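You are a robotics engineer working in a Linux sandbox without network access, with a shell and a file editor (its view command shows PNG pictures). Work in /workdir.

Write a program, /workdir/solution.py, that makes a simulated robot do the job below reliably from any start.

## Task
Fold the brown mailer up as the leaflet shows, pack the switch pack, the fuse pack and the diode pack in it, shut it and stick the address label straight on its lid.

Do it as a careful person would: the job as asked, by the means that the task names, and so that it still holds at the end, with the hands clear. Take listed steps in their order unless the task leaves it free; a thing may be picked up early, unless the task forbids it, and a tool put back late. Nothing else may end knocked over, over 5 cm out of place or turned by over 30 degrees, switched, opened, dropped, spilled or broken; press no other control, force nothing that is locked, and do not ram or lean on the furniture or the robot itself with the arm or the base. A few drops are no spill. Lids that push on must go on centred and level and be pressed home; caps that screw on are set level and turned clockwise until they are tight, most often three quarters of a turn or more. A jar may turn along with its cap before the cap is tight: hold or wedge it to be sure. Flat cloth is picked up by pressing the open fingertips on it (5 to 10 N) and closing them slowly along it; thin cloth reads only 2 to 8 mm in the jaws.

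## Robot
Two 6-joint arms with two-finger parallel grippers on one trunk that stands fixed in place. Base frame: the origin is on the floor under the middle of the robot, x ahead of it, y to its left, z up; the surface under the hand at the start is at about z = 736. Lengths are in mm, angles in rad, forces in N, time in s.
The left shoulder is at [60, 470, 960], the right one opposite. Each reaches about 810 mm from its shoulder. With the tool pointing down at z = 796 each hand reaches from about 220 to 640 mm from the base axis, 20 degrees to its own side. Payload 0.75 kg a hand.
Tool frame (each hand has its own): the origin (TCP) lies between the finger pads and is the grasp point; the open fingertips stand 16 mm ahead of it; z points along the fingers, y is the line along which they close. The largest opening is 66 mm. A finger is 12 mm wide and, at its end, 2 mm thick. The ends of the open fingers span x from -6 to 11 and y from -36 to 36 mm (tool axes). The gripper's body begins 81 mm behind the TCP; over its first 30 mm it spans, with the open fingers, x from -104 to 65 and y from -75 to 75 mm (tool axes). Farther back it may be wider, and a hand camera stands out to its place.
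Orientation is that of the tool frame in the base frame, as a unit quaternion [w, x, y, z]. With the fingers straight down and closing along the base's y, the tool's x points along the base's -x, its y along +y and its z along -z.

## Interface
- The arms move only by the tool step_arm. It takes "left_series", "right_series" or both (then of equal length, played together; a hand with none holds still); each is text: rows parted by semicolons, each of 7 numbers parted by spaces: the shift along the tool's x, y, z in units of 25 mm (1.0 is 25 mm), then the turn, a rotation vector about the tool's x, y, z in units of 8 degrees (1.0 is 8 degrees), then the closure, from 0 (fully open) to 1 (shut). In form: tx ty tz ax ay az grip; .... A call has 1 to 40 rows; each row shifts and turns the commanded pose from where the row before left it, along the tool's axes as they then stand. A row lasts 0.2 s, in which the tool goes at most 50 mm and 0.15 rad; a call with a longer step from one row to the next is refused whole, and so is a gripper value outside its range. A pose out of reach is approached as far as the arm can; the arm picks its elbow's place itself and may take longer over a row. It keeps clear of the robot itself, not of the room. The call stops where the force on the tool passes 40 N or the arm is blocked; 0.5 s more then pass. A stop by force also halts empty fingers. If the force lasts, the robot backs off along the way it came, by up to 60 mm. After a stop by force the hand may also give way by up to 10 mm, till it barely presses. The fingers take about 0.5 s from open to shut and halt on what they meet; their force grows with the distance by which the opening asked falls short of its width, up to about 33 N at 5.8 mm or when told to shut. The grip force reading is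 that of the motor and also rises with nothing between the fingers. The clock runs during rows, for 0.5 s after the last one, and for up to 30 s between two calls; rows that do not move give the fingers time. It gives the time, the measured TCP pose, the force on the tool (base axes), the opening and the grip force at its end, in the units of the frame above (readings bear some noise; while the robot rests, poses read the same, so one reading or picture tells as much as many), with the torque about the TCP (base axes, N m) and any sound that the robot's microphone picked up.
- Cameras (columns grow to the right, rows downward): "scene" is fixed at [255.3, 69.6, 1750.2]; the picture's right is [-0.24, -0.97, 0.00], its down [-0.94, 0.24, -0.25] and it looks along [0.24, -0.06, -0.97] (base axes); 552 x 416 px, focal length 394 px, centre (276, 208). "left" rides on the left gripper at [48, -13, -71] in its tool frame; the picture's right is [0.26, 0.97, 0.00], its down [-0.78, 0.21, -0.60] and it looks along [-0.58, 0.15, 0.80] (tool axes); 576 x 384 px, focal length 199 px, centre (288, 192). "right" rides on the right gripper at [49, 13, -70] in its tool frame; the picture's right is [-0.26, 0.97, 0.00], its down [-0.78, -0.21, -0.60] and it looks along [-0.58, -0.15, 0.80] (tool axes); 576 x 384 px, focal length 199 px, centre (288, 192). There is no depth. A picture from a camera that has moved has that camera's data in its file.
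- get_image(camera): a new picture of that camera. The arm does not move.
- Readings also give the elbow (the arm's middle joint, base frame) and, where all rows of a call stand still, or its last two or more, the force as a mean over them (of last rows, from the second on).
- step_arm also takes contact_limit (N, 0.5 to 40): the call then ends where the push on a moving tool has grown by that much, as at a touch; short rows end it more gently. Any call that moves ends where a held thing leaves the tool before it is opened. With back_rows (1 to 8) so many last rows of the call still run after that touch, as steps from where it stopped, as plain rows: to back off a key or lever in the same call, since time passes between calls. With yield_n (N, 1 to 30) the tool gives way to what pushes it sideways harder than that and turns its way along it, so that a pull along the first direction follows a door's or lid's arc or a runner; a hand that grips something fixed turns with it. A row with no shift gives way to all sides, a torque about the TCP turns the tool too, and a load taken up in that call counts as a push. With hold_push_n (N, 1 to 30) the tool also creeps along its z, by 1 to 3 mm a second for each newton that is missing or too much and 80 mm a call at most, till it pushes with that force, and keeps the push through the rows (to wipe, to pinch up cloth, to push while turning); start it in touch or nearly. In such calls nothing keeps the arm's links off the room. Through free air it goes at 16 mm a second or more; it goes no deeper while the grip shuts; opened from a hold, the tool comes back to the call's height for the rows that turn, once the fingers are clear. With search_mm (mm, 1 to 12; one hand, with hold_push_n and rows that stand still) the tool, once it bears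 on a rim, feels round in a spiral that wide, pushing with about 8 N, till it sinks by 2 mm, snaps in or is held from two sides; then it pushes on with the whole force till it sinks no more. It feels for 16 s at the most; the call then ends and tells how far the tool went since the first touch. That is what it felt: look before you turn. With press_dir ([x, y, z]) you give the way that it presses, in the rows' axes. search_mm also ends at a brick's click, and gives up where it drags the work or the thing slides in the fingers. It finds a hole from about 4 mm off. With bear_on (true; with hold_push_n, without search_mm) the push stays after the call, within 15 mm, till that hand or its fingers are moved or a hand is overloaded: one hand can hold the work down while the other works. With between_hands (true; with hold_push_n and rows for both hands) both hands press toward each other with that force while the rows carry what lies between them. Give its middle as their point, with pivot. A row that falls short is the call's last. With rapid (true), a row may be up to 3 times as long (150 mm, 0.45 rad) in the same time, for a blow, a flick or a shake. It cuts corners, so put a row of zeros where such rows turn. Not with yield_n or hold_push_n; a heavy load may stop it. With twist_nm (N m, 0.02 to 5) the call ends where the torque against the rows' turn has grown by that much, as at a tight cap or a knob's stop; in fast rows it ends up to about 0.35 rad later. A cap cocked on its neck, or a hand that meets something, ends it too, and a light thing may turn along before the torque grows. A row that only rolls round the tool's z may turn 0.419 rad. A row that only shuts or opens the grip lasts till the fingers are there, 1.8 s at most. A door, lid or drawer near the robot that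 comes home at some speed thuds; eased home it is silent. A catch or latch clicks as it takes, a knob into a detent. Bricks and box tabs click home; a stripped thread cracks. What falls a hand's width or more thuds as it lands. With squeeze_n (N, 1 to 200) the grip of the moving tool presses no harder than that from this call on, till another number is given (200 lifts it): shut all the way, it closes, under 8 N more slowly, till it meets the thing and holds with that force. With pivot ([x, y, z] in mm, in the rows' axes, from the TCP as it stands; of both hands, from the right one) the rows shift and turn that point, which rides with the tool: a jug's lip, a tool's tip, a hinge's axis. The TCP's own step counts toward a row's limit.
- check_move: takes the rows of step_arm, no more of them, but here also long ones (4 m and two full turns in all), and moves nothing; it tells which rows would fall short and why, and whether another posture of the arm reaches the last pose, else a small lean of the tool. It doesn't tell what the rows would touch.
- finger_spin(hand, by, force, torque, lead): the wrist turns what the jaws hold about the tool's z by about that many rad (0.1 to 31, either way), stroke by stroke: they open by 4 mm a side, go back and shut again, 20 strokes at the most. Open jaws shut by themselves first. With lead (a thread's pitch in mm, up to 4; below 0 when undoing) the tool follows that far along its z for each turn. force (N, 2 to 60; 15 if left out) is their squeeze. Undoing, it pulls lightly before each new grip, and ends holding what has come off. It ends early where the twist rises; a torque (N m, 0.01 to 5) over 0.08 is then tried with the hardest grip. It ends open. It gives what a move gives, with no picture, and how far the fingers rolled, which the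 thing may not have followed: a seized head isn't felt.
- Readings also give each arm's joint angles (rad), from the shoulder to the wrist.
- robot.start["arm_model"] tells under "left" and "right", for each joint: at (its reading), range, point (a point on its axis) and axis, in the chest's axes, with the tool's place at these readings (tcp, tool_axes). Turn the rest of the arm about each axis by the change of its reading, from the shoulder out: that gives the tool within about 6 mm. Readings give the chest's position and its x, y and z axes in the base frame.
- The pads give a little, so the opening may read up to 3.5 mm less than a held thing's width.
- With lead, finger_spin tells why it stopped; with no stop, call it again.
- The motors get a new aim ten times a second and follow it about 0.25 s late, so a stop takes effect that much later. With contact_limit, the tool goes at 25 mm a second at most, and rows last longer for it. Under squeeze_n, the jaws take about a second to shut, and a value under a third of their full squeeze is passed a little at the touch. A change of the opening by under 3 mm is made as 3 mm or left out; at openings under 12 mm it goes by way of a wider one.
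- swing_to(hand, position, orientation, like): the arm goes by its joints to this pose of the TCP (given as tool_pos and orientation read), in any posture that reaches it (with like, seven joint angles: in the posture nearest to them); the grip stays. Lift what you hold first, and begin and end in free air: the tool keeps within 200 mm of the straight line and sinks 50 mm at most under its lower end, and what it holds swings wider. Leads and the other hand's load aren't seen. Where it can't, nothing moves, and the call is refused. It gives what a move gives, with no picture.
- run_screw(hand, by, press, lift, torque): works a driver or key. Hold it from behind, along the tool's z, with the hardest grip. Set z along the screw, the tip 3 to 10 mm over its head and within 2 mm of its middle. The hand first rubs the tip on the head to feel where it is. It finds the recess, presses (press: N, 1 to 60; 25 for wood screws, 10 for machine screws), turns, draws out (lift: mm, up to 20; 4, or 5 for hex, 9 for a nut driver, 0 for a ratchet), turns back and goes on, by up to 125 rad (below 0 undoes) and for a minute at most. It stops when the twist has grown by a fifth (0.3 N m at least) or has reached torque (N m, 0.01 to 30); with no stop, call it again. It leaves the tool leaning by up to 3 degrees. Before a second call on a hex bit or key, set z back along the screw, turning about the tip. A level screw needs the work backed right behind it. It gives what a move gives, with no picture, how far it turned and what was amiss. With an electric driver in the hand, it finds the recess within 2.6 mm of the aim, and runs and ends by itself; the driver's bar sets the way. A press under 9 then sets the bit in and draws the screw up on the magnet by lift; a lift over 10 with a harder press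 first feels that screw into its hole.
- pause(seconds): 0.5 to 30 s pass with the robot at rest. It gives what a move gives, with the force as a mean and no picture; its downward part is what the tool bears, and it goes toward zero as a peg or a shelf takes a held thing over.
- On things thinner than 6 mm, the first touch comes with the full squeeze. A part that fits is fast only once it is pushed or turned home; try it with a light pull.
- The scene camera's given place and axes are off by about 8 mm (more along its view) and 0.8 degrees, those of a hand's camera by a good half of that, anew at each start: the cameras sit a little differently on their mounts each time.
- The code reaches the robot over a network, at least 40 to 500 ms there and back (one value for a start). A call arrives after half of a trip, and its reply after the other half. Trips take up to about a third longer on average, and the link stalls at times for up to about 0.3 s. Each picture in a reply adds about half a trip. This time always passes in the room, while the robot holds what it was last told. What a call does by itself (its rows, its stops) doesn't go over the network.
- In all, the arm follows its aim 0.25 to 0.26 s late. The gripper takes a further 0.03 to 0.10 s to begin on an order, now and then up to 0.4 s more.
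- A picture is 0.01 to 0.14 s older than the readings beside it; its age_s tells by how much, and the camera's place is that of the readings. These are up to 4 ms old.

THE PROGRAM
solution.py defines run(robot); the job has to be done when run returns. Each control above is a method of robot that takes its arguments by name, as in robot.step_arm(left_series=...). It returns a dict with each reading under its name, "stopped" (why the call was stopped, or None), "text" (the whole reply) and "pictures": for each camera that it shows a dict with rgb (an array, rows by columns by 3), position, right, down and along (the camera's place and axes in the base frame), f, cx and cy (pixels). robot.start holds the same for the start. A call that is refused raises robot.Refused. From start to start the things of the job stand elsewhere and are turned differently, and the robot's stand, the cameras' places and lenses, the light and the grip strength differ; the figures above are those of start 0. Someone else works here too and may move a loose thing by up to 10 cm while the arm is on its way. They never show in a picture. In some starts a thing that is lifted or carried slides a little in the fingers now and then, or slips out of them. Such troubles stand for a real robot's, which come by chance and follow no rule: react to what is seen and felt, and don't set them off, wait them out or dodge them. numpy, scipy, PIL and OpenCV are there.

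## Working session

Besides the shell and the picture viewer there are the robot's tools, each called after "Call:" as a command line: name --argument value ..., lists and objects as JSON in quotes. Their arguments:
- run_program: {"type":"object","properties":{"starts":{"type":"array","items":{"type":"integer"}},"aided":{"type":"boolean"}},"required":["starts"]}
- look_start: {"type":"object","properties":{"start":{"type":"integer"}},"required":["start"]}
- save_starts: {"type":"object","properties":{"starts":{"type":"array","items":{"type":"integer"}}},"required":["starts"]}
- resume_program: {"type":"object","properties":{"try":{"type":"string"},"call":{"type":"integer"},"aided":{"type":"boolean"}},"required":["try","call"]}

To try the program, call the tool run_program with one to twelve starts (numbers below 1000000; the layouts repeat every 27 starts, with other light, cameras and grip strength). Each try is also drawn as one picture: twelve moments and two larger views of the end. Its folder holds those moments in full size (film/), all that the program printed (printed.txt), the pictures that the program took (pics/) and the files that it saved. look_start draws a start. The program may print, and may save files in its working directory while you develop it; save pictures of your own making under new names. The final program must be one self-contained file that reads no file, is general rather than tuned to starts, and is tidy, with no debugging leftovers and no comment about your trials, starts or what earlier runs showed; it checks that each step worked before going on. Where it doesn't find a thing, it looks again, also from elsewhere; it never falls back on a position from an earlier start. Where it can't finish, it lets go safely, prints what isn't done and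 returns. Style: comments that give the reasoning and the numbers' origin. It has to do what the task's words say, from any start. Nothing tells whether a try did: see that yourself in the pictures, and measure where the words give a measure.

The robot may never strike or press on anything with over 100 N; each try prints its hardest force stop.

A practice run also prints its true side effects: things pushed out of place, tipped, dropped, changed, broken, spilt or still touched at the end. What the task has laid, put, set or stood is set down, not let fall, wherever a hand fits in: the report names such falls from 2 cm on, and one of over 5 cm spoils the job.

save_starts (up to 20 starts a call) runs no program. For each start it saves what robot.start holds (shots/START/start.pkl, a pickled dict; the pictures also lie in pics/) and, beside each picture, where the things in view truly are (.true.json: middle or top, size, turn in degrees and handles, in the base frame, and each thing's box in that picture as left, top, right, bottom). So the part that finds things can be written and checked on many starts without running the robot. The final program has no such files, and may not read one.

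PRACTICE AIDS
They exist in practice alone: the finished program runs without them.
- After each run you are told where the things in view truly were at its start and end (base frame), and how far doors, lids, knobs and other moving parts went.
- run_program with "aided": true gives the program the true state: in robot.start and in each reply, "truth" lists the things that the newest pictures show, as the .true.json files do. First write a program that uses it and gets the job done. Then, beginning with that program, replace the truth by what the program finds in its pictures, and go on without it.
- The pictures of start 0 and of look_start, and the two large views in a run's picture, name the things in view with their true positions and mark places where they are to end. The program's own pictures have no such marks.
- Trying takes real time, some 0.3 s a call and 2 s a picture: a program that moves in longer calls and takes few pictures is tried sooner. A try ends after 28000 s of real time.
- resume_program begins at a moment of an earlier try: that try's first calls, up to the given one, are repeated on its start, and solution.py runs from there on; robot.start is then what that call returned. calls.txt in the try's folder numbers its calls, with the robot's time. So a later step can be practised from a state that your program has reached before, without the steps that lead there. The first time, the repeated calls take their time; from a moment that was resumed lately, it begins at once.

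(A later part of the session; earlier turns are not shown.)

```bash
cd /workdir && cat src/58_planning.py src/50_room.py
```

```text
# ---------------------------------------------------------------------------
# Planning: which arm, which way, and where the mailer has to lie for it
# ---------------------------------------------------------------------------
# A task is one stroke, or two for the two hands (the second mostly holds the
# mailer down).  A station is a pose of the mailer on the table.

# mismatch tells from the two hands' spots what it costs to use them together.
# lift is how far the holding hand raises its part of the mailer while the other gets underneath.
Task = namedtuple('Task', 'strokes mismatch lift', defaults=(lambda a, b: 0, 0))
# anchor is the frame in which the stroke is told, if that is not the mailer's.
Part = namedtuple('Part', 'arm stroke way anchor', defaults=[None])
# The crowding up to which a station is aimed at, and up to which it will do once the mailer has got near it.
ROOMY, CRAMPED = 0.95, 1.16


def no_nearer_than(distance):
    return lambda a, b: np.where(norm(a - b) > distance, 0, np.inf)


def way_costs(room, arm, stroke, stations):
    """How awkward each way of the stroke is for the arm, by station and way; inf if it cannot be done."""
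    wrists = np.array([apply(key.tool, -HAND * Z) for key in stroke.keys], np.float32)
    shoulders = apply(inverse(stations), arm.shoulder).astype(np.float32)
    station, way = np.nonzero(np.all([norm(w - shoulders[:, None]) < 598 for w in wrists], 0))
    strain, before = np.zeros(len(way)), None
    balls = SPARSE[4 * stroke.picking:]  # to pick a thing up, the fingers have to come near it
    for key in stroke.keys:
        tool = stations[station] @ key.tool[way]
        q = arm.solve(tool)
        tip = apply(tool, fingertip(stroke.ways.finger[way], key.gap))
        # Each of these is 1 at its limit and 0 where there is room to spare.
        tight = [1 - joint_margin(q) / 0.12,
                 (35 - room.clearance(moved_balls(tool, hand_balls(key.gap, balls)))) / 25,
                 (25 - trunk_gap(arm.shoulder, tool)) / 15,
                 (abs(q - (q if before is None else before)).max(-1) - 0.5) / 0.4,
                 (40 - room.from_edge[room.cells(tip)]) / 25 * (tip[:, 2] < room.table_z + 8) * (not stroke.picking)]
        strain = np.max([strain, *tight], 0)
        station, way, strain, before = (values[strain < 1] for values in (station, way, strain, q))
    costs = np.full((len(stations), len(stroke.ways.cost)), np.inf)
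    # The arms were calibrated with the forearm rolled by up to 1.6 rad, and an arm that is
    # nearly straight has little say in how hard it pushes.
    costs[station, way] = (stroke.ways.cost[way] + 4 * strain ** 2 + 0.3 * before[:, 3] ** 2
                           + 5 * np.maximum(0.9 - before[:, 2], 0) ** 2)
    if stroke.toll and len(way):
        station, way = np.unique(station), np.unique(way)
        costs[np.ix_(station, way)] += stroke.toll(arm, some(stroke.ways, way), stations[station])
    return costs


def least_costs(room, arm, stroke, stations):
    """The cost of the best way at each station, worked out in portions that take little memory."""
    portions = np.array_split(stations, 1 + len(stations) * len(stroke.ways.cost) // 50000)
    return np.concatenate([way_costs(room, arm, stroke, portion).min(1, initial=np.inf) for portion in portions])


def holding_costs(room, arm, stroke, track):
    """The same for keeping hold from the start of a track up to each of its poses.  No joint may flip on the way."""
    costs = way_costs(room, arm, stroke, track)
    costs[1:][abs(np.diff(arm.solve(track[:, None] @ stroke.keys[2].tool), axis=0)).max(-1) > 0.6] = np.inf
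    return np.maximum.accumulate(costs)


def swept_balls(arm, stroke, ways, station):
    """The room that the arm takes in the course of each of these ways."""
    keys = stroke.keys[::-1][::1 + len(stroke.keys) // 8]
    return np.concatenate([arm.balls(arm.solve(station @ key.tool[ways]), key.gap, SPARSE) for key in keys], -2)


def cheapest(costs, count):
    order = np.argsort(costs)[:count]
    return order[np.isfinite(costs[order])]


def pair_up(arms, task, costs, stations):
    """The cheapest ways that keep the arms clear of each other at all these stations.  Gives the cost and the parts."""
    strokes = task.strokes
    # A little chance in the short list keeps it from being all of one kind.
    ways = [cheapest(c + np.random.default_rng(0).uniform(0, 3, len(c)), 100) for c in costs]
    if not all(map(len, ways)):
        return np.inf, None
    if len(strokes) == 1:
        return costs[0].min(), [Part(arms[0], strokes[0], costs[0].argmin())]
    total = (costs[0][ways[0], None] + costs[1][ways[1]]
             + task.mismatch(strokes[0].ways.spot[ways[0], None], strokes[1].ways.spot[ways[1]]))
    first, second = ([swept_balls(*part, station).astype(np.float32) for station in stations]
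                     for part in zip(arms, strokes, ways))
    best = (np.inf, None)
    for k, row in enumerate(total):
        worth = np.flatnonzero(row < best[0])
        if len(worth):
            apart = np.min([balls_apart(a[k], b[worth]) for a, b in zip(first, second)], 0)
            row = row[worth] + np.where(apart > 10, 4 * np.maximum((35 - apart) / 25, 0) ** 2, np.inf)
            if row.min() < best[0]:
                best = (row.min(), list(map(Part, arms, strokes, (ways[0][k], ways[1][worth[row.argmin()]]))))
    return best


def has_room(room, task, stations, limit):
    """Whether the mailer can go through the task's shapes at these stations."""
    return np.all([room.crowding(key.shape, stations) < limit for key in task.strokes[0].keys[2::3]], 0)


def cast_task(room, arms, task, station):
    """Share a task out among the arms.  Gives the cost and the parts."""
    if not has_room(room, task, station[None], CRAMPED):
        return np.inf, None
    return min((pair_up(order, task, [way_costs(room, *part, station[None])[0] for part in zip(order, task.strokes)],
                        [station]) for order in (arms, arms[::-1])), key=lambda option: option[0])


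def drag_spots(shape):
    """Where fingertips can press the mailer to drag it: on small panels that lie flat on the table, or on the
    shut box.  Also gives how far apart two of them have to be to turn it, and a spot near its centre of mass."""
    if shape.shut:
        return rectangle_corners((130, 72), BOX_HEIGHT), 140.0, BOX_HEIGHT * Z
    spots = [shape.corners(name).mean(0) * LEVEL + CARD * Z for name in NAMES
             if shape.corners(name)[:, 2].max() < 6 and name.endswith(('ear', 'wing', 'er wall'))]
    return np.reshape(spots, (-1, 3)), 240.0, np.array([0, 80 if shape.angles['bottom'] > 5 else 25, CARD])


def hold_strain(room, arms, shape, stations):
    """Roughly how hard it is to shift and to turn the mailer at these stations: from 0 (easy) to 1 (impossible)."""
    towing = np.full(len(stations), np.inf)
    for count, stroke, arm in itertools.product((4, 24), handles(shape), arms[::-1]):
        dear = towing > 3
        towing[dear] = np.minimum(towing[dear], least_costs(room, arm, stroke.thinned(count), stations[dear]))
    spots, spread, _ = drag_spots(shape)
    there = apply(stations[:, None], spots)
    left, right = np.maximum([(norm((there - shoulder) * LEVEL) - 600) / 60 for shoulder in SHOULDER.values()],
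                             np.maximum((45 - room.from_edge[room.cells(there)]) / 25, 0.25))
    a, b = np.nonzero(norm(spots - spots[:, None]) > spread)
    turning = np.minimum(np.clip(towing / 6 - 0.5, 0, 1), np.maximum(left[:, a], right[:, b]).min(1, initial=1))
    return np.minimum(turning, np.minimum(left, right).min(1, initial=1)), turning


class Stations:
    """A grid of stations, and the shortest way to slide the mailer to each of them."""

    TICKS = np.arange(200, 621, 20.0), np.arange(-420, 161, 20.0), np.arange(0, 360, 10.0)
    LEVER = 2.5  # mm of sliding that a degree of turning counts as

    def __init__(self, room, arms, mailer, shunned=()):
        self.room, self.arms, self.start = room, arms, mailer.pose
        x, y, yaw = np.meshgrid(*self.TICKS, indexing='ij')
        self.poses = lying(x, y, room.table_z, yaw).reshape(-1, 4, 4)
        self.crowding = np.concatenate([room.crowding(mailer, part) for part in np.array_split(self.poses, 30)])
        free, strains = self.crowding < 1, np.ones((2, x.size))
        strains[:, free] = np.maximum(self.crowding[free], hold_strain(room, arms, mailer.at(np.eye(4)), self.poses[free]))
        for pose in shunned:
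            strains[1, self.apart(self.poses, pose) < 36] = 1
        toll, turning_toll = np.where(strains < 1, 1 + 30 * strains ** 2, np.inf)
        self.crowding = strains[0]
        index = np.arange(x.size).reshape(x.shape)
        links = []
        for step in itertools.product((-1, 0, 1), repeat=3):
            a, b = index.ravel(), np.roll(index, step, (0, 1, 2)).ravel()
            length = self.apart(self.poses[a], self.poses[b])
            tolls = np.maximum(turning_toll[a], turning_toll[b]) if step[2] else toll[b]
            links.append(np.c_[a, b, length * np.where(length > 0, tolls, 0)][length < 40])
        near = np.flatnonzero(self.apart(self.poses, self.start) < 36)
        links.append(np.c_[np.full(len(near), x.size), near, (self.apart(self.poses[near], self.start) + 1) * toll[near]])
        a, b, length = np.concatenate(links).T
        use = np.isfinite(length) & (length > 0)
        graph = sparse.csr_matrix((length[use], (a[use].astype(int), b[use].astype(int))), (x.size + 1,) * 2)
        effort, self.previous = dijkstra(graph, indices=x.size, return_predecessors=True)
        self.effort = effort[:-1]

    @classmethod
    def apart(cls, a, b):
        return np.hypot(norm(a[..., :2, 3] - b[..., :2, 3]), cls.LEVER * wrap(yaw_of(a) - yaw_of(b)))

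    @classmethod
    def in_steps(cls, track, step):
        return np.concatenate([track[:1]] + [between(a, b, np.linspace(0, 1, int(cls.apart(a, b) / step) + 2)[1:])
                                             for a, b in zip(track, track[1:])])

    def track(self, goal):
        """The poses on the way from the start to a station."""
        if goal == len(self.poses):
            return self.start[None]
        return np.concatenate([self.track(self.previous[goal]), self.poses[[goal]]])

    def best_for(self, tasks, random, beyond):
        """A station beyond that distance which serves the first of the tasks and as many as possible of
        those after it, or None.  Mostly a sample of the stations and of the ways is enough to find one."""
        open_to = np.flatnonzero(np.isfinite(self.effort) & (self.apart(self.poses, self.start) >= beyond))
        for tasks, station_count, way_count in zip(itertools.tee(tasks), (1500, None), (60, 300)):
            rounds = self.short_lists(tasks, random.permutation(open_to)[:station_count], way_count)
            merits = {}
            for _, stations in rounds:
                for rank, station in enumerate(stations[:way_count]):
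                    # Neighbours in rank are much alike, so once a station has passed, only a few more are tested.
                    if station not in merits and (rank ** 0.5 in range(8) or np.isinf([*merits.values()]).all()):
                        merits[station] = self.merit(station, [task for task, _ in rounds])
            if np.isfinite([*merits.values()]).any() and (len(rounds[0][1]) > 10 or not station_count):
                return max(merits, key=merits.get)
        return None

    def own_costs(self, stations):
        return self.effort[stations] / 200 + 6 * self.crowding[stations] ** 2

    def short_lists(self, tasks, stations, way_count):
        """For each task, the cheapest stations that serve it and those before it, if each arm is taken by itself."""
        costs, rounds = self.own_costs(stations), []
        for task in tasks:
            alone = np.array([[least_costs(self.room, arm, stroke.thinned(way_count), self.poses[stations])
                               for stroke in task.strokes] for arm in self.arms])
            costs = costs + (alone[:, 0] + alone[::-1, 1:].sum(1)).min(0)
            keep = cheapest(costs, 10 * way_count)
            keep = keep[has_room(self.room, task, self.poses[stations[keep]], ROOMY)][:400] if len(keep) else keep
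            if not len(keep):
                break
            stations, costs = stations[keep], costs[keep]
            rounds.append((task, stations))
        return rounds

    def merit(self, station, tasks):
        """What a station is worth for as many of the tasks as both arms together can do there."""
        costs = (cast_task(self.room, self.arms, task, self.poses[station])[0] for task in tasks)
        gains = np.cumsum([9 - cost for cost in itertools.takewhile(np.isfinite, costs)])
        return max(gains, default=-np.inf) - self.own_costs(station)
# ---------------------------------------------------------------------------
# The other things on the table
# ---------------------------------------------------------------------------

PACKS = {'switch pack': (56.0, 40.0), 'fuse pack': (52.0, 32.0), 'diode pack': (58.0, 36.0)}
PACK_HEIGHT = 16.0
LABEL = (70.0, 46.0)
LABEL_HEIGHT = 75.5
# The label lies on its feeder's front edge; the feeder's middle is this far along the label's y.
FEEDER, FEEDER_BEHIND = (120.0, 120.0), 60.0

# How things look from above: rectangles round one middle, with colours divided by the table's.
WHITE = (1.6, 1.4, 1.25)
LOOKS = {name: [(size, colour), (np.multiply(size, (0.89, 0.74)), WHITE)] for (name, size), colour
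         in zip(PACKS.items(), ((0.35, 0.6, 1.05), (1.5, 0.35, 0.27), (0.5, 0.9, 0.48)))}
LOOKS['label'] = [(LABEL, WHITE)]
ON_TABLE, ON_FEEDER, ON_CARD = (1.0, 1.0, 1.0), (0.5, 0.47, 0.45), (0.9, 0.62, 0.42)
SURE = 0.6  # a thing's picture correlates with its looks by more than this, and nothing else does


def hues(rgb, brightness):
    """Two colour ratios and the brightness, with the given weight; all are 0 on the table."""
    red, green, blue = np.moveaxis(rgb, 2, 0)
    grey = rgb.mean(2)
    return np.dstack([(red - blue) / (grey + 0.1), (2 * green - red - blue) / (grey + 0.1), brightness * (grey - 1)])


def spot(view, name, ground, near, spread, yaws, cell):
    """Find a pack or the label by its looks on a ground of this colour; near is at the height of its top.
    Gives the correlation and the pose of its top."""
    width, brightness = (100, 3.0) if name == 'label' else (80, 0.4)

    def draw(yaw, ticks):
        local = apply(turn(Z, -yaw), np.stack(np.meshgrid(ticks, ticks, [0.0]), -1)[:, :, 0])
        rgb = np.full(local.shape, ground)
        for size, colour in LOOKS[name]:
            inside = (np.divide(size, 2) - abs(local[..., :2])).min(-1)
            rgb += (colour - rgb) * np.clip(inside / cell + 0.5, 0, 1)[..., None]
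        return hues(cv2.GaussianBlur(rgb, (0, 0), 0.8), brightness)

    return best_match(view, hues(view.rgb, brightness), draw, width, np.asarray(near), spread, yaws, cell,
                      cv2.TM_CCOEFF_NORMED)


def spot_loose(view, name, table_z):
    """The same anywhere on the table.  The label's feeder faces the robot."""
    if name in PACKS:
        return spot(view, name, ON_TABLE, (480, 0, table_z + PACK_HEIGHT), 390, range(0, 180, 10), 3)
    return spot(view, name, ON_FEEDER, (560, 100, table_z + LABEL_HEIGHT), 280, range(-175, 0, 5), 3)


def spot_closely(view, name, ground, guess, spread=25.0, turns=24):
    """The same for a thing whose pose is roughly known; it need not lie level."""
    score, view = 0.0, copy.copy(view)
    for spread, yaws, cell in ((spread, range(-turns, turns + 1, 4), 2.0), (3.0, np.arange(-4, 4.1, 0.5), 0.7)):
        eye, view.pose = view.pose, inverse(guess) @ view.pose
        score, found = spot(view, name, ground, np.zeros(3), spread, yaws, cell)
        guess, view.pose = guess @ found, eye
    return score, guess


def fit_label(view, pose):
    """Fit the label's outline against the card.  That tells its turn to about half a degree, and how it droops."""
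    corners = rectangle_corners(LABEL)
    points = np.linspace(corners, np.roll(corners, -1, 0), 24)[2:-2].reshape(-1, 3)
    along = np.cross(Z, np.trunc(points / (*np.divide(LABEL, 2), 1)))
    steps, drift = np.arange(-2, 2.1, 0.25), np.zeros(6)
    stiffness = np.diag(0.15 / np.r_[np.radians([3, 3, 30]), 30, 30, 1]) ** 2  # px of noise over the doubts
    for _ in range(4):
        point = apply(pose, points)
        pixel, normal, slope = view.edges(point, rotate(pose, along))
        blue = sample(view.rgb[..., 2], pixel[:, None] + normal[:, None] * steps[:, None])
        fall = np.maximum(-np.gradient(blue, axis=1), 1e-4) ** 3
        on_card = sample(view.warmth, pixel + 3 * normal) > 0.45
        if on_card.mean() < 0.4:
            break
        offset = (fall @ steps / fall.sum(1))[on_card]
        # The white is overexposed, which pushes all edges outward alike.
        jacobian = edge_wrenches(Edges(None, point, pixel, normal, slope, None), pose)[on_card]
        step, _ = robust_step(jacobian, offset - np.median(offset), 0.2, stiffness, drift)
        pose, drift = pose @ nudge(step), drift + step
    return pose


def disc(radius):
    return cv2.getStructuringElement(cv2.MORPH_ELLIPSE, (2 * int(radius) + 1,) * 2)


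def morph(mask, operation, radius):
    return cv2.morphologyEx(mask.astype(np.uint8), operation, disc(radius)) > 0


def rectangle_corners(size, z=0.0):
    return np.array([(-1, -1, 1), (1, -1, 1), (1, 1, 1), (-1, 1, 1)]) * [size[0] / 2, size[1] / 2, z]


class Room:
    """What hands and mailer have to keep clear of, as plan views with a height each.

    A thing's picture, cast on the table from the scene camera, covers its true
    footprint, so the plans err on the safe side."""

    CELL = 4.0
    XS, YS = np.arange(-200, 1200, CELL), np.arange(-1100, 1100, CELL)
    # The robot's mounting plate ends at this x and z; a turret stands under each shoulder.
    PLATE_X, PLATE_Z, TURRET = 187.0, 833.0, 85.0
    nudging = False  # whether the mailer may push packs aside, for want of another way

    def __init__(self, view, mailer, found):
        self.table_z, label = mailer.pose[2, 3], found['label']
        self.places = np.stack(np.meshgrid(self.XS, self.YS, [self.table_z], indexing='ij'), -1)[:, :, 0]
        pixels = view.project(self.places)
        bare = (cv2.GaussianBlur(abs(view.warmth), (0, 0), 1) < 0.085) & view.table & (view.grey > 0.5)
        plate = self.places[..., 0] < self.PLATE_X
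        bare = morph((sample(bare, pixels) > 0.5) & ~plate, cv2.MORPH_OPEN, 2)
        hull = cv2.convexHull(self.places[self.large(bare)][:, :2].astype(np.float32))
        hull = cv2.approxPolyDP(hull, 6, True)[:, 0]
        sides = np.roll(hull, -1, 0) - hull
        self.inward = -unit(sides[sides[:, 0].argmin()])  # along the table's left edge
        rightward = self.inward[::-1] * [1, -1]
        self.off_table = self.distances(self.polygon(hull))
        self.from_edge = self.distances(~self.polygon(hull))
        # The table goes on behind the leaflets and to the right of the picture.
        top = self.polygon(np.concatenate([hull + a * self.inward + b * rightward
                                           for a in (0, 500) for b in (0, 500)]))
        known = [mailer.corners(name) for name in NAMES]
        known += [apply(found[name], rectangle_corners(size)) for name, size in PACKS.items()]
        feeder = np.concatenate([apply(label, rectangle_corners(FEEDER, z) + FEEDER_BEHIND * Y)
                                 for z in (0, -LABEL_HEIGHT)])
        known += [feeder, apply(label, rectangle_corners(LABEL))]
        known = np.any([self.polygon(view.ground(view.project(c), self.table_z)) for c in known], 0)
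        things = morph(top & ~plate & ~morph(bare, cv2.MORPH_DILATE, 1) & ~morph(known, cv2.MORPH_DILATE, 3),
                       cv2.MORPH_OPEN, 3)
        depth = self.places[..., :2] @ self.inward - (hull @ self.inward).min()
        turrets = np.any([norm((self.places - s) * LEVEL) < self.TURRET for s in SHOULDER.values()], 0)
        # Small things are as low as the wooden block, large ones as the torch; the leaflets stand at the back.
        self.layers = {'things': (self.distances(things), self.table_z + 40),
                       'large things': (self.distances(self.large(things)), self.table_z + 82),
                       'leaflets': (self.distances(self.large(things & (depth > 400))), self.table_z + 270),
                       'feeder': (self.distances(self.polygon(feeder)), label[2, 3]),
                       'label': (self.distances(self.polygon(apply(label, rectangle_corners(LABEL)))), label[2, 3]),
                       'plate': (self.distances(plate), self.PLATE_Z),
                       'turrets': (self.distances(turrets), 1000.0)}
        self.put_packs(found)

    def put_packs(self, poses, wanted=None):
        """The mailer keeps clear of all packs, the hands only of those that they are not after."""
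        for layer, names in (('all packs', set(PACKS)), ('packs', set(PACKS) - {wanted})):
            plan = np.zeros(self.places.shape[:2], bool)
            for name in names & set(poses):
                plan |= self.polygon(apply(poses[name], rectangle_corners(PACKS[name])))
            self.layers[layer] = (self.distances(plan), self.table_z + PACK_HEIGHT)

    def polygon(self, points):
        """The plan of the points' convex hull."""
        cells = np.rint((points[:, :2] - [self.XS[0], self.YS[0]]) / self.CELL).astype(np.int32)
        plan = np.zeros(self.places.shape[:2], np.uint8)
        return cv2.fillConvexPoly(plan, cv2.convexHull(cells[:, ::-1].copy()), 1) > 0

    def large(self, plan):
        """The plan's connected patches of more than 80 cm2."""
        labels, _ = ndimage.label(plan)
        return plan & (np.bincount(labels.ravel())[labels] * self.CELL ** 2 > 8000)

    def distances(self, plan):
        cells = cv2.distanceTransform((~plan).astype(np.uint8), cv2.DIST_L2, cv2.DIST_MASK_PRECISE)
        return np.minimum(cells, 1000) * np.float32(self.CELL)

    def cells(self, points):
        return tuple(np.clip((points[..., k] - ticks[0]) / self.CELL + 0.5, 0, len(ticks) - 1).astype(np.int32)
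                     for k, ticks in enumerate((self.XS, self.YS)))

    def clearance(self, balls, layers=None):
        """The least gap between a set of balls and the things in the room."""
        plumb, nearest = self.cells(balls), np.inf
        # The leaflets lean back by 25 degrees; two thirds of that are counted on.
        slanted = self.cells(balls[..., :2] - 0.3 * (balls[..., 2:3] - self.table_z) * self.inward)
        for name in layers or self.layers.keys() - {'all packs'}:
            (distances, top), cells = self.layers[name], slanted if name == 'leaflets' else plumb
            nearest = np.minimum(nearest, distances[cells] ** 2 + np.maximum(balls[..., 2] - top, 0) ** 2)
        return (np.sqrt(nearest) - balls[..., 3]).min(-1)

    def crowding(self, mailer, stations):
        """How badly the mailer, in its present shape, lies at these stations: from 0 (well) to 1 (not at all)."""
        rim = apply(mailer.at(np.eye(4)).frames[EDGE_PANEL], EDGE_POINT)[::3]
        rim = moved_balls(stations, np.c_[rim, np.zeros(len(rim))])
        raised = rim[:, rim[0, :, 2] > self.table_z + 25]
        corners = moved_balls(stations, np.c_[PANELS['bottom'].outline, np.zeros((4, 2))])
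        tight = [(35 - self.clearance(rim, ('things', 'large things', 'feeder'))) / 30,
                 np.minimum((35 - self.clearance(rim, ['all packs'])) / 27, 0.9 if self.nudging else np.inf),
                 self.off_table[self.cells(corners)].max(1) / 45,
                 self.off_table[self.cells(rim)].max(1) / 400]
        if raised.size:
            tight.append((35 - self.clearance(raised, ('plate', 'label', 'leaflets'))) / 30)
        return np.max(tight, 0)
```

```bash
cd /workdir && sed -n 1,190p src/55_strokes.py; cat dev/x_lab2.py; cat go.sh
```

```text
# ---------------------------------------------------------------------------
# Strokes: what a hand does, told in the mailer's frame
# ---------------------------------------------------------------------------
# A stroke can be made in many ways, with the hand leaning this way or that.
# All of them are worked out together, so that the arms can take their pick.

DOWN = turn(Y, 180)
BOTH = (1, -1)
ALL_ROUND = np.arange(0, 360, 15)
UPPER_ROLLS = (90, 135, 180, 225, 270)
TIPPING = 28.0  # lifting the front wall by that much leaves room for a fingertip under the sides

# axes: the tool's orientation.  spot: where it touches, on the flat blank.  finger: the
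# one that touches (+-1, along the tool's y).  follow: the share of a panel's turn that the tool makes too.
Ways = namedtuple('Ways', 'axes spot finger follow cost')
# A pose on a stroke, for each way.  shape is how the mailer is bent by then;
# the hand has to be clear of all its panels but those named in touching.
Key = namedtuple('Key', 'tool gap shape touching speed push wait', defaults=((), 60.0, NO_PUSH, 0.0))


def leaning(azimuth, elevation, roll):
    """The orientation that has the wrist in this direction from the tip.  At roll 180
    the big camera is uppermost; at 90 the finger +1 is, at 270 the finger -1."""
    return turn(Z, azimuth) @ turn(Y, 90 - np.asarray(elevation)) @ DOWN @ turn(Z, -np.asarray(roll))


def all_ways(spots, azimuths, elevations, rolls, fingers=(1,), follows=(0,)):
    spot, azimuth, elevation, roll, finger, follow = map(np.array, zip(*itertools.product(
        spots, azimuths, elevations, rolls, fingers, follows)))
    return Ways(leaning(azimuth, elevation, roll), spot.astype(float), finger, follow, np.zeros(len(spot)))


def some(ways, index):
    return Ways(*(values[index] for values in ways))


def fingertip(finger, gap):
    return TIP + np.multiply.outer(finger, Y) * gap / 2


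def touching(axes, finger, gap, point, toward):
    """The tool pose in which the fingertip's corner that leads in this direction is at the point."""
    lead = np.clip(8 * rotate(inverse(axes), toward), -1, 1)
    return placed(axes, fingertip(finger, gap) + lead * (np.ptp(TIP_X) / 2, 0 if gap else 1.5, 0), point)


def backed_off(key, back=30.0, up=12.0):
    return key._replace(tool=shift(up * Z) @ key.tool @ shift(-back * Z), speed=100.0, push=NO_PUSH, wait=0.0)


class Stroke:
    """The ways in which keys_for(shape, ways) leaves the hand clear of table and mailer.
    The first two keys are free of the card; the third touches it or takes hold.
    Each of the variants gives other angles that some hinges may take meanwhile.
    toll(arm, ways, stations) gives further costs, by station and way."""

    def __init__(self, shape, ways, keys_for, variants=(), picking=False, toll=None):
        self.keys_for, self.picking, self.toll = keys_for, picking, toll
        keys = keys_for(shape, ways)
        room, alive = np.full((2, len(ways.cost)), np.inf), np.arange(len(ways.cost))
        varied = [key._replace(shape=key.shape.bent(angles)) for key in keys[2:] for angles in variants]
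        for key in keys[len(keys) // 2:] + keys[:len(keys) // 2] + varied:
            hand = hand_balls(key.gap)
            balls = moved_balls(key.tool[alive], hand)
            gaps = np.minimum(key.shape.distance(balls[..., :3], [n for n in NAMES if n not in key.touching]) - hand[:, 3],
                              1.5 * (balls[..., 2] - hand[:, 3]))
            # The farther from the tips, the less sure is a ball's place relative to the card.
            # The first key is reached at speed and before a close look.
            shares = (gaps - 10) / 6 if key is keys[0] else (gaps + 1) / (np.minimum(0.17 * (TIP_Z - hand[:, 2]), 20) + 1)
            room[:, alive] = np.minimum(room[:, alive], [part.min(1) for part in np.split(shares, [20], 1)])
            alive = alive[room[:, alive].min(0) > 0.3]
        # A finger that brushes the card does less harm than the hand's body.
        self.ways = some(ways._replace(cost=ways.cost + [2, 5] @ np.maximum([[1.0], [1.25]] - room, 0) ** 2), alive)
        self.keys = [key._replace(tool=key.tool[alive]) for key in keys]

    def keeping(self, index):
        """A copy with only these ways."""
        kept = copy.copy(self)
        kept.ways, kept.keys = some(self.ways, index), [key._replace(tool=key.tool[index]) for key in self.keys]
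        return kept

    def thinned(self, count):
        """A copy with no more than that many ways, cheap ones by preference."""
        return self.keeping(np.argsort(self.ways.cost + np.random.default_rng(0).uniform(0, 3, len(self.ways.cost)))[:count])

    def single(self, index, shape):
        """The keys of one way, for the mailer's shape as it is known now."""
        return [key._replace(tool=key.tool[0]) for key in self.keys_for(shape, some(self.ways, [index]))]


def pressing(shape, spots, variants=(), push=-18 * Z, elevations=(43, 54, 68)):
    """The shut fingertips come down on one of these spots (in the mailer's frame)."""
    def keys_for(shape, ways):
        on = Key(touching(ways.axes, 1, 0, ways.spot, -Z), 0, shape, speed=12, push=push, wait=0.2)
        return [backed_off(on, 20, 25), backed_off(on, 0, 6), on]

    return Stroke(shape, all_ways(spots, ALL_ROUND[::2], elevations, UPPER_ROLLS), keys_for, variants)


def bearing_down(shape, name, force):
    """The shut fingers lie across the hinge at the top of this panel and press it down."""
    def keys_for(shape, ways):
        tool = touching(ways.axes, 1, 0, apply(shape.frame[name], ways.spot) + (MID + 10 * FINGER_TAPER) * Z, -Z) @ shift(10 * Z)
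        on = Key(tool, 0, shape, speed=12, push=-force * Z, wait=1.0)
        return [backed_off(on, 20, 25), backed_off(on, 0, 7), on._replace(push=on.push / 2), on, backed_off(on, 0, 7), backed_off(on, 20, 25)]

    azimuths = heading(PANELS[name].outward) + np.arange(-45, 46, 15)
    return Stroke(shape, all_ways(spots_on(name, 0, (-15, 0, 15), MID), azimuths, (14, 22, 30), UPPER_ROLLS), keys_for)


def rocking(shape, name, spots, goal, force):
    """The shut fingertips press a panel down, at one of these spots of the blank, until the goal is reached."""
    def keys_for(shape, ways):
        arc = [Key(touching(ways.axes, 1, 0, apply(bent.frame[name], ways.spot), -Z), 0, bent, speed=40)
               for bent in on_the_way(shape, [goal])]
        home = arc[-1]._replace(push=-force * Z, wait=1.5)
        return [backed_off(arc[0], 30, 25), backed_off(arc[0], 0, 10), *arc, home, backed_off(home, 0, 8), backed_off(home, 30, 25)]

    return Stroke(shape, all_ways(spots, ALL_ROUND[::2], (43, 54, 68, 80), UPPER_ROLLS), keys_for)


def flap_length(name):
    panel = PANELS[name]
    return ((panel.outline - panel.hinge[:2]) @ panel.outward[:2]).max()


def spots_on(name, out, along, z=0.0):
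    """Points of the blank that far out from a panel's hinge and along it; z = 0 is the underside."""
    panel = PANELS[name]
    return [panel.hinge * LEVEL + o * panel.outward + a * hinge_axis(name) + z * Z
            for o in np.atleast_1d(out) for a in along]


def astride(name, spots, skews, pitches=(0,), finger=-1):
    """Ways in which the hand points at a flat panel's hinge from outside, with a finger toward each face.
    The upper (1) or the lower (-1) finger does the work.  follow is how far the hand is pitched up about the hinge."""
    outward = PANELS[name].outward
    ways = all_ways(spots, heading(outward) + np.array(skews), [0], (90, 270), follows=pitches)
    return ways._replace(finger=finger * np.sign(ways.axes[:, 2, 1]), cost=3 + 3 * ways.axes[:, :3, 2] @ outward)


def on_the_way(shape, goals, step=18.0):
    """The shapes from this one through each of the goals, no more than a step apart in the sum of their angles."""
    shapes = [shape]
    for goal in goals:
        start = shapes[-1]
        count = int(sum(abs(angle - start.angles[n]) for n, angle in goal.items()) / step) + 1
        shapes += [start.bent({n: start.angles[n] + (angle - start.angles[n]) * k / count for n, angle in goal.items()})
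                   for k in range(1, count + 1)]
    return shapes


def raising(shape, name, along, goal, lift, shove, then=()):
    """Raise a flap that lies flat to the goal, at one of these places along its cut edge, which takes the force lift.
    If further goals are given, the finger lets go, slips under the flap and carries it on to them.

    No finger gets under card on a table.  But a steep finger that stands on the table and presses its pad
    against the cut edge carries it up by friction.  The blank yields to that push, and the arm falls back
    by some mm now and then; so the finger goes on shoving the blank toward the other hand while it rises."""
    outward, axis = PANELS[name].outward, hinge_axis(name)

    def keys_for(shape, ways):
        def key(bent, out, up=0.0, pitch=ways.follow, overlap=0.0, push=NO_PUSH, **more):
            frame = np.eye(4) if bent is shape else bent.frame[name]
            point = apply(frame, ways.spot - overlap * outward) + out * outward + up * Z
            return Key(touching(turn(axis, pitch) @ ways.axes, ways.finger, OPEN, point, -Z), OPEN, bent, (name,),
                       push=rotate(frame, push), **more)

        press, shapes = -shove * outward, on_the_way(shape, [goal], 13)[1:]
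        near = key(shape, 5, 6)
        keys = [backed_off(near, 20, 15), near, key(shape, 3.5, push=-4 * Z, speed=12, wait=0.2),
                key(shape, 0, push=press / 4 - 3 * Z, speed=8), key(shape, -2, push=press - 2 * Z, speed=4, wait=0.4)]
        keys += [key(bent, -2 - 8 * k / len(shapes), push=press + lift * Z, speed=25) for k, bent in enumerate(shapes, 1)]
        keys.append(key(shapes[-1], 10, 5))
        if then:
            keys += [key(shape, 12, 8, 48), *(key(shape, out, 2, 48, speed=25) for out in (12, -20))]
            keys += [key(bent, -6, 0, 48, 16, speed=100) for bent in on_the_way(shape, then, 36)[1:]]
            keys += [keys[-3], keys[-5]]
        return keys + [backed_off(keys[-1], 25, 10)]

    ways = astride(name, spots_on(name, flap_length(name), along, 0.6), (-24, -12, 0, 12, 24), (66, 74, 82))
    return Stroke(shape, ways._replace(cost=6 * ways.cost + (ways.follow < 70)), keys_for)


def under_edge(shape, name, ways, axes, face, gap=OPEN):
    """The tool pose in which a finger bears on a flap's underside with its tip at the way's spot; or, while
    the finger's face (given as a direction toward the tip) leans over the flap, with that face on the flap's edge."""
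    panel, frame = PANELS[name], shape.frame[name]
    overlap = flap_length(name) - (ways.spot - panel.hinge) @ panel.outward
    face = rotate(inverse(frame), face)
exec(open('/workdir/dev/x_job.py').read().split('def main')[0])
def main(robot):
    b=begin(robot,Job); move=Rig.move; f=Packer.apply_label
    def m(s,*p):
        move(s,*p)
        if 'MOCK' not in globals(): [s.view(a) for a in (*s.arms,None)]; log('L',tpk(b,'label'))
    def g(b,arm):
        Rig.move=m
        try: f(b,arm)
        finally: Rig.move=move
    Packer.apply_label=g
    trace(Handler,'arrange',lambda b,r,*a,**k:' '.join(map(wstr,r)))
    b.deliver('label')
#!/bin/bash
# go.sh tail state : build and dry-run
cd /workdir; [ -n "$2" ] && echo "${@:2}" > dev/resume.txt; python3 build.py dev/aid.py dev/$1.py && python3 dev/mock.py | tail -${N:-14} | cut -c1-200
```

```bash
cd /workdir && cat src/35_arms.py | sed -n 1,247p; for r in 106 107 131; do ./w.sh $r 'label' | cut -c1-220 | head -40; done
```

```text
# ---------------------------------------------------------------------------
# Driving the arms
# ---------------------------------------------------------------------------

# The servos are springs (N m per rad): to push, a joint is sent past its place.
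STIFFNESS = np.array([170.0, 250.0, 230.0, 70.0, 150.0, 25.0])
# The weights of upper arm, forearm and hand: the joint that carries each, its place along the link, and N.
WEIGHTS = (1, 200, 7.8), (2, 170, 7.4), (5, 80, 8.8)
# A joint sags under its load, and friction, which grows with the load, leaves it short of its command.
SAG = np.array([2, 3, 2, 2, 2, 2]) / 1000  # rad per N m
FRICTION = np.array([2.5, 2, 2, 2.5, 4.5, 2.5]) / 1000  # rad
LOAD_FRICTION = np.array([1.9, 2.1, 1.4, 1.9, 1.9, 1.9]) / 1000  # rad per N m
MOTOR_LOW = np.array([-3.0, -1.7, 0.1, -3.04, 0.15, -3.04])
MOTOR_HIGH = np.array([3.0, 1.405, 2.88, 3.04, 2.19, 3.04])
ROW_SECONDS, ROW_SHIFT, ROW_TURN, CALL_ROWS = 0.2, 49.0, 0.147, 40
NO_PUSH = np.zeros(3)

# One step of a path: joints, opening of the fingers, force that the tip exerts.
Row = namedtuple('Row', 'q gap push')
# What a hand carries, how it holds it, and how wide that is between the fingers.
Load = namedtuple('Load', 'name grip width origin')
FULL_SQUEEZE = 200
# With these joints a hand hangs high, near its shoulder, where it hides no part of the work from the scene camera.
PARKED = {name: np.array([swing, -0.09, 1.78, 0.0, 1.45, 0.0]) for name, swing in (('left', 0.0), ('right', -0.6))}


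class Arm:
    """One arm.  Its joint angles are the true ones: the readings plus their calibrated errors."""

    def __init__(self, name, reply):
        self.name, self.shoulder, self.reply = name, SHOULDER[name], reply
        self.nominal_mount = inverse(self.reported()) @ camera_pose(reply['pictures'][name])
        self.set_errors(np.zeros(18))
        self.sent = self.reported()
        self.habits = np.zeros((2, 6))  # this arm's own extra sag and friction, as shares of the usual friction
        self.load = None
        self.restart()

    @property
    def parked(self):
        return PARKED[self.name], OPEN

    def set_errors(self, errors):
        """Errors of the joints' zeros, of the camera's mount and of the arm's foot, six each."""
        self.zero = errors[:6]
        self.mount = self.nominal_mount @ nudge(errors[6:12])
        self.foot = self.usual_foot = shift(self.shoulder) @ nudge(errors[12:]) @ shift(-self.shoulder)

    def restart(self):
        """Go on from the measured pose."""
        self.q, self.sense, self.trim, self.push = self.joints(), np.zeros(6), np.zeros(6), NO_PUSH
        self.gap = float(np.clip(self.reading('gripper_width'), 0, OPEN))

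    def reading(self, key):
        return np.array(self.reply[f'{self.name}_{key}'], float)

    def reported(self):
        axes = Rotation.from_quat(np.roll(self.reading('orientation'), -1))
        return pose_of(axes.as_matrix(), self.reading('tool_pos'))

    def joints(self):
        return backward(self.shoulder, self.reported()) + self.zero

    def tool(self, q=None):
        """The tool's true pose, at the measured joints unless others are given."""
        return self.foot @ forward(self.shoulder, self.joints() if q is None else q)

    def solve(self, tool):
        return backward(self.shoulder, inverse(self.foot) @ tool)

    def balls(self, q, gap, which=slice(None)):
        frames = link_frames(self.shoulder, q)
        return np.concatenate([moved_balls(self.foot @ frames[-1], hand_balls(gap, which)),
                               moved_balls(self.foot @ frames[2], FOREARM_BALLS)], -2)

    def torques(self, link, point, force):
        """What a force at this point of a link (6: the tool) does to the joints, in N m."""
        frames = np.array(link_frames(self.shoulder, self.q))
        moments = np.cross(apply(frames[link], point) - frames[:6, :3, 3], force) / 1000
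        return dot(rotate(frames[:6], JOINT_AXES), moments) * (np.arange(6) <= link)

    def command(self, row):
        """The pose to ask for so that the arm ends up at the row's joints with the row's push."""
        self.sense = np.clip(self.sense + (row.q - self.q) / 0.001, -1, 1)
        self.q, self.gap, self.push = row
        load = sum(self.torques(link, place * Z, -weight * Z) for link, place, weight in WEIGHTS)
        effort = self.torques(6, TIP, row.push)
        # Pressing down takes the arm's weight off the joints, and with it most of their friction.
        self.friction, rubbing = (FRICTION + LOAD_FRICTION * abs(net) for net in (load, load - effort))
        lead = (self.friction * self.habits[0] - SAG * load + rubbing * self.sense * (1 + self.habits[1])
                + effort / STIFFNESS + self.trim)
        return forward(self.shoulder, np.clip(row.q - self.zero + lead, MOTOR_LOW, MOTOR_HIGH))

    def learn(self):
        """After a long move through free air: adapt to how far it missed."""
        miss = np.clip((self.q - self.joints()) / self.friction, -1, 1)
        self.habits += 0.1 * np.array([miss, miss * self.sense])


class Path:
    """Rows for one arm, built up from where it was last sent."""

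    def __init__(self, arm, rows=()):
        self.arm, self.rows = arm, list(rows)
        self.last = rows[-1] if rows else Row(arm.q, arm.gap, arm.push)

    def through(self, joints, gap=None, push=None):
        """Opening and push change evenly on the way."""
        first = self.last
        gap, push = first.gap if gap is None else gap, first.push if push is None else np.asarray(push)
        for k, q in enumerate(joints, 1):
            share = k / len(joints)
            self.last = Row(q, first.gap + (gap - first.gap) * share, first.push + (push - first.push) * share)
            self.rows.append(self.last)
        return self

    def line(self, tool, speed=100.0, point=TIP, gap=None, push=None):
        start = self.arm.tool(self.last.q)
        rows = max(norm(apply(tool, point) - apply(start, point)) / (speed * ROW_SECONDS),
                   norm(twist_of(inverse(start) @ tool)[:3]) / 0.1)
        joints = self.arm.solve(between(start, tool, np.linspace(0, 1, int(rows) + 2)[1:], point))
        if joint_margin(joints).min() < -0.06 or abs(np.diff([self.last.q, *joints], axis=0)).max() > 0.6:
            raise Setback(f'the {self.arm.name} arm cannot follow a line')
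        return self.through(joints, gap, push)

    def by(self, offset, speed=100.0, **changes):
        return self.line(shift(offset) @ self.arm.tool(self.last.q), speed, **changes)

    def wait(self, seconds=ROW_SECONDS, **changes):
        return self.through([self.last.q] * round(seconds / ROW_SECONDS), **changes)


def joint_line(a, b):
    """Joints from a (left out) to b, in steps of at most 35 mm and 0.13 rad of the tool."""
    tools = forward(np.zeros(3), np.linspace(a, b, 13))
    steps = twist_of(inverse(tools[:-1]) @ tools[1:])
    rows = 12 * max(norm(steps[:, :3]).max() / 0.13, norm(steps[:, 3:]).max() / 35)
    return np.linspace(a, b, int(max(rows, abs(b - a).max() / 0.2)) + 2)[1:]


class Rig:
    """The robot's two arms and three cameras."""

    def __init__(self, robot):
        self.robot = robot
        self.left, self.right = self.arms = [Arm(name, robot.start) for name in SHOULDER]
        self.scene_pose = camera_pose(robot.start['pictures']['scene'])
        self.table_colours = {}
        self.table_z = 736.0  # from the robot's description; calibration replaces it
        self.clicks, self.squeeze = 0, FULL_SQUEEZE
        self.resynchronise()

    def other(self, arm):
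        return self.right if arm is self.left else self.left

    def take(self, reply):
        for arm in self.arms:
            arm.reply = reply
        self.clicks += 'click' in reply.get('heard', '')

    def move(self, *paths):
        """Play the paths of one or both arms together."""
        paths = [path for path in paths if path.rows]
        if not paths:
            return
        for path in paths:
            joints, gaps, _ = map(np.array, zip(*path.rows))
            tools = path.arm.tool(joints)
            if (apply(tools, TIP)[:, 2] - abs(tools[:, 2, 1]) * gaps / 2).min() < self.table_z - 6:
                raise Setback('a move would have led into the table')
        # The last row is given twice, so that the arm is at rest when it is read.
        count, rows = max(len(path.rows) for path in paths) + 1, {path.arm: path.rows for path in paths}
        self.play([[(arm.command(rows[arm][:k + 1][-1]) if arm in rows else arm.sent, arm.gap) for arm in self.arms]
                   for k in range(count)])
        for arm in self.arms:
            # The pads give, so the opening may read 3.5 mm less than the load's width.
            if arm.load and arm.reading('gripper_width') < arm.load.width - 5:
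                name, arm.load, self.squeeze = arm.load.name, None, FULL_SQUEEZE
                raise Setback(f'the {name} is not in the hand')

    def play(self, commands):
        """Send commands, each a pose and an opening for either arm, as rows that are short enough."""
        while commands:
            series, sources = ([], []), []
            while commands and len(sources) < CALL_ROWS:
                sources.append(commands)
                steps = np.array([twist_of(inverse(arm.sent) @ pose) for arm, (pose, _) in zip(self.arms, commands[0])])
                parts = int(max(norm(steps[:, :3]).max() / ROW_TURN, norm(steps[:, 3:]).max() / ROW_SHIFT)) + 1
                for arm, step, (_, gap), rows in zip(self.arms, steps / parts, commands[0], series):
                    numbers = (*step[3:] / 25, *np.degrees(step[:3]) / 8, np.clip(1 - gap / OPEN, 0, 1))
                    rows.append(' '.join(f'{number:.6f}' for number in numbers))
                    arm.sent = arm.sent @ nudge(step)
                commands = commands[1:] if parts == 1 else commands
            reply = self.robot.step_arm(left_series=';'.join(series[0]), right_series=';'.join(series[1]),
                                        squeeze_n=self.squeeze)
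            self.take(reply)
            if reply['stopped'] or 'out of reach' in reply['text']:
                self.resynchronise()
                # Card that brushes both fingers counts as a thing held and lost; the move can go on from there.
                brushed = re.search(r'row (\d+).*held thing left', reply['stopped'] or '')
                if not brushed:
                    for arm in self.arms:
                        arm.restart()
                    raise Setback(f"a move was cut short ({str(reply['stopped'] or 'out of reach')[:60]})")
                commands = sources[:int(brushed[1])][-1]

    def resynchronise(self):
        """Rows are relative, so the commanded pose has to be known.  A swing to where the tool is sets it."""
        for arm in self.arms:
            arm.sent = arm.reported()
            try:
                self.take(self.robot.swing_to(
                    hand=arm.name, position=arm.sent[:3, 3].tolist(), like=arm.reading('joint angles').tolist(),
                    orientation=np.roll(Rotation.from_matrix(arm.sent[:3, :3]).as_quat(), 1).tolist()))
            except self.robot.Refused:
                pass

    def pause(self, seconds):
        self.take(self.robot.pause(seconds=seconds))

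    def settle(self, *arms, within=0.8):
        """In free air: correct what friction has left of the last move."""
        # An error is put down partly to a bias and partly to the friction, of which a short jerk meets less.
        trims = {arm: (arm.trim.copy(), -0.15 * arm.friction) for arm in arms}
        for to_bias, to_friction in [(0.5, 0)] + 5 * [(0.3, 0.3)]:
            paths = []
            for arm, (bias, friction) in trims.items():
                goal, now = arm.q, arm.joints()
                if norm(apply(arm.tool(now), TIP) - apply(arm.tool(goal), TIP)) > within:
                    # Joints within a count of their encoders are left alone.  About half of an error is chance.
                    off = (goal - now) * (abs(goal - now) > [0.0012, 0.0012, 0.0015, 0.004, 0.003, 0.01])
                    bias += to_bias * off
                    friction += to_friction * off * arm.sense
                    arm.trim = np.where(off, np.clip(bias + friction * np.sign(off), -0.02, 0.02), arm.trim)
                    arm.q = goal - off
                    paths.append(Path(arm).through([goal]))
            if not paths:
                return
            self.move(*paths)

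    def view(self, arm=None):
        """A new picture from an arm's camera, or from the scene camera."""
        name = arm.name if arm else 'scene'
        picture = self.robot.get_image(camera=name)['pictures'][name]
        if name not in self.table_colours:
            self.table_colours[name] = table_colour(picture)
        return View(picture, arm.tool() @ arm.mount if arm else self.scene_pose, self.table_colours[name])
```

```bash
cd /workdir/dev && cat lab.py; cat lab2.py; python3 lab2.py 131; python3 lab2.py 107;  python3 lab2.py 106
```

```text
import sys,glob; sys.path[:0]=['/workdir']
from lib import *; from lp import entries
for d in sorted(glob.glob(f'/workdir/runs/{sys.argv[1]}*')):
    T={}
    for e in entries(d.split('/')[-1]).values():
        t={x['name']:x for x in e.get('truth') or []}
        if 'address label' in t and 'brown mailer' in t: T=t; P=e['mailer']
    if not T: continue
    m,l=T['brown mailer'],T['address label']; M=lying(*m['centre'],m['yaw']); p=apply(inverse(M),l['centre'])
    if norm(p[:2])<80: print(d[-11:],p.round(1),'yaw',round(float(wrap(l['yaw']-m['yaw'],180)),1),'tilt',l.get('tilt'),'est err',round(float(wrap(yaw_of(P[0])-m['yaw'])),1))
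import sys,glob; sys.path[:0]=['/workdir']
from lib import *; from lp import entries
for d in sum([sorted(glob.glob(f'/workdir/runs/{a}*')) for a in sys.argv[1:]],[]):
    o=[];last=None
    for n,e in entries(d.split('/')[-1]).items():
        t={x['name']:x for x in e.get('truth') or []}
        if 'address label' in t and 'brown mailer' in t and e['call']=='step_arm' and e['mailer']:
            m,l=t['brown mailer'],t['address label']; P=e['mailer'][0]; p=apply(inverse(P),l['centre'])
            if norm(p[:2])<80:
                s=f"{p[2]:.0f}:{wrap(l['yaw']-yaw_of(P),180):.0f}/{l.get('tilt',0)} M{wrap(m['yaw']-yaw_of(P)):.0f}"
                if s!=last: o.append(s)
                last=s
    print(d[-11:],*o,sep='|')
131_start51|114:-25/38 M0|112:-5/34 M0|109:-1/33 M1|88:-1/33 M1|89:-1/33 M1|88:-1/33 M1|77:-0/23 M1|71:1/1 M1|71:1/2 M1|70:1/2 M1|67:1/5 M1|66:1/3 M1
131_start52|106:-5/40 M0|113:-3/38 M0|88:-3/39 M0|92:-3/38 M0|78:-2/29 M0|70:-1/4 M0|70:-1/5 M0|65:-2/3 M-1
131_start53|113:3/41 M-0
131_start56
131_start61|121:-40/93 M0|120:-44/91 M0
131_start62
131_start69
131_start71
131_start76
131_start77|114:-5/42 M-0
131_start81
131_start85
107_start28|251:-8/39 M-0|108:-6/28 M-0|106:-2/28 M-0|103:-2/28 M-0|80:1/23 M-0|82:-0/25 M-0|70:2/6 M-1|70:1/4 M-2|69:-1/0 M-4|68:-1/3 M-4|69:-1/3 M-4|65:-1/3 M-4
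107_start29|94:-67/86 M177|111:1/26 M180
107_start30|100:-5/28 M0|99:-1/30 M0|80:1/20 M0|81:1/21 M0|81:1/22 M0|70:0/3 M-1|69:0/3 M-1|65:0/3 M-1
107_start36|63:-1/3 M0|63:-1/3 M-0|63:-0/3 M1
107_start39|101:-6/31 M1|104:1/32 M0|104:0/31 M0|83:2/26 M0|69:1/3 M-2|64:2/3 M-1
107_start40|106:-0/28 M-0|65:0/3 M0|65:1/3 M0
107_start41
107_start43|64:-1/3 M-5|64:4/3 M-0
107_start44
107_start45|65:1/3 M-0
107_start49
107_start50|103:-3/28 M0
106_start30
106_start32|104:-0/30 M1|104:-2/30 M1|83:-2/26 M1|71:1/6 M-2|71:1/5 M-3|71:1/5 M-4|71:1/4 M-4|70:-0/2 M-4|70:-0/1 M-4|64:1/3 M-4
106_start33|234:-6/51 M0|102:-4/27 M0|110:-1/27 M0|101:-1/28 M0|80:2/21 M0|90:0/25 M0|80:1/22 M0|81:0/24 M0|69:0/3 M-5|64:0/3 M-4
106_start36
106_start37|104:-1/31 M1|102:-2/31 M1|82:-1/25 M1|69:-2/3 M-0|69:-1/3 M-0|63:-1/3 M-0|63:0/3 M1
106_start38|64:3/3 M-1|64:4/3 M-0
106_start42
106_start46|104:-3/28 M0|108:-1/28 M-0|105:-1/28 M-0|81:1/22 M-0|84:-0/28 M-0|82:-0/24 M-0|69:-0/3 M-1|65:-0/3 M-1
106_start47|64:-0/3 M-1|64:1/3 M-0
106_start48|105:-4/32 M-0|104:-4/32 M-0|83:-3/28 M-0|83:-2/27 M-0|70:-3/2 M-1|69:-3/3 M-1|64:-3/3 M-1|64:-1/3 M1
```

```bash
cd /workdir && for d in runs/106* runs/107* runs/131*; do echo "$d: $(awk '/stick the label/{f=1} f' $d/printed.txt | grep -E 'arrange|While|Not done|labelled' | cut -c1-150 | tr '\n' '|')"; done 2>/dev/null | cut -c1-420; grep -n "def wstr" -A8 dev/aid.py; cd dev; python3 lab.py 131; python3 lab.py 107; python3 lab.py 106
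```

```text
runs/106_start30: 
runs/106_start32: 
runs/106_start33: 
runs/106_start36: 
runs/106_start37: 
runs/106_start38: 
runs/106_start42: 
runs/106_start46: 
runs/106_start47: 
runs/106_start48: 
runs/107_start28: 
runs/107_start29: 
runs/107_start30: 
runs/107_start36: 
runs/107_start39: 
runs/107_start40: 
runs/107_start41: 
runs/107_start43: 
runs/107_start44: 
runs/107_start45: 
runs/107_start49: 
runs/107_start50: 
runs/131_start51: 
runs/131_start52: 
runs/131_start53: 
runs/131_start56: 
runs/131_start61: 
runs/131_start62: 
runs/131_start69: 
runs/131_start71: 
runs/131_start76: 
runs/131_start77: 
runs/131_start81: 
runs/131_start85: 
131_start51 [19.4 10.2 63. ] yaw 0.0 tilt 3 est err -0.9
131_start52 [19.6  6.4 63. ] yaw -1.0 tilt 3 est err 0.7
131_start53 [ 23.2   6.9 111. ] yaw 4.0 tilt 41 est err 0.4
131_start61 [ 34.4 -41.5 118. ] yaw -45.0 tilt 93 est err -0.1
131_start77 [ 17.    7.1 112. ] yaw -5.0 tilt 42 est err 0.3
107_start28 [17.7 -0.4 64. ] yaw 3.0 tilt 3 est err 4.3
107_start30 [14.2  1.2 63. ] yaw 1.0 tilt 3 est err 0.9
107_start36 [19.1 -1.4 63. ] yaw -1.0 tilt 3 est err -0.8
107_start39 [19.8  0.7 62. ] yaw 3.0 tilt 3 est err 0.6
107_start40 [13.9  0.2 63. ] yaw 1.0 tilt 3 est err -0.2
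107_start43 [14.8  2.6 63. ] yaw 4.0 tilt 3 est err 0.1
107_start45 [17.7  1.5 63. ] yaw 1.0 tilt 3 est err 0.5
107_start50 [ 14.4  -3.2 102. ] yaw -3.0 tilt 28 est err -0.0
106_start32 [15.6  0.3 63. ] yaw 5.0 tilt 3 est err 4.5
106_start33 [15.6 -0.3 63. ] yaw 4.0 tilt 3 est err 3.9
106_start37 [17.7  0.7 62. ] yaw -1.0 tilt 3 est err -1.2
106_start38 [15.6  1.1 62. ] yaw 4.0 tilt 3 est err 0.4
106_start46 [18.4 -0.3 63. ] yaw 1.0 tilt 3 est err 1.0
106_start47 [17.5  2.4 63. ] yaw 1.0 tilt 3 est err 0.0
106_start48 [15.6  4.2 63. ] yaw -2.0 tilt 3 est err -0.5
```

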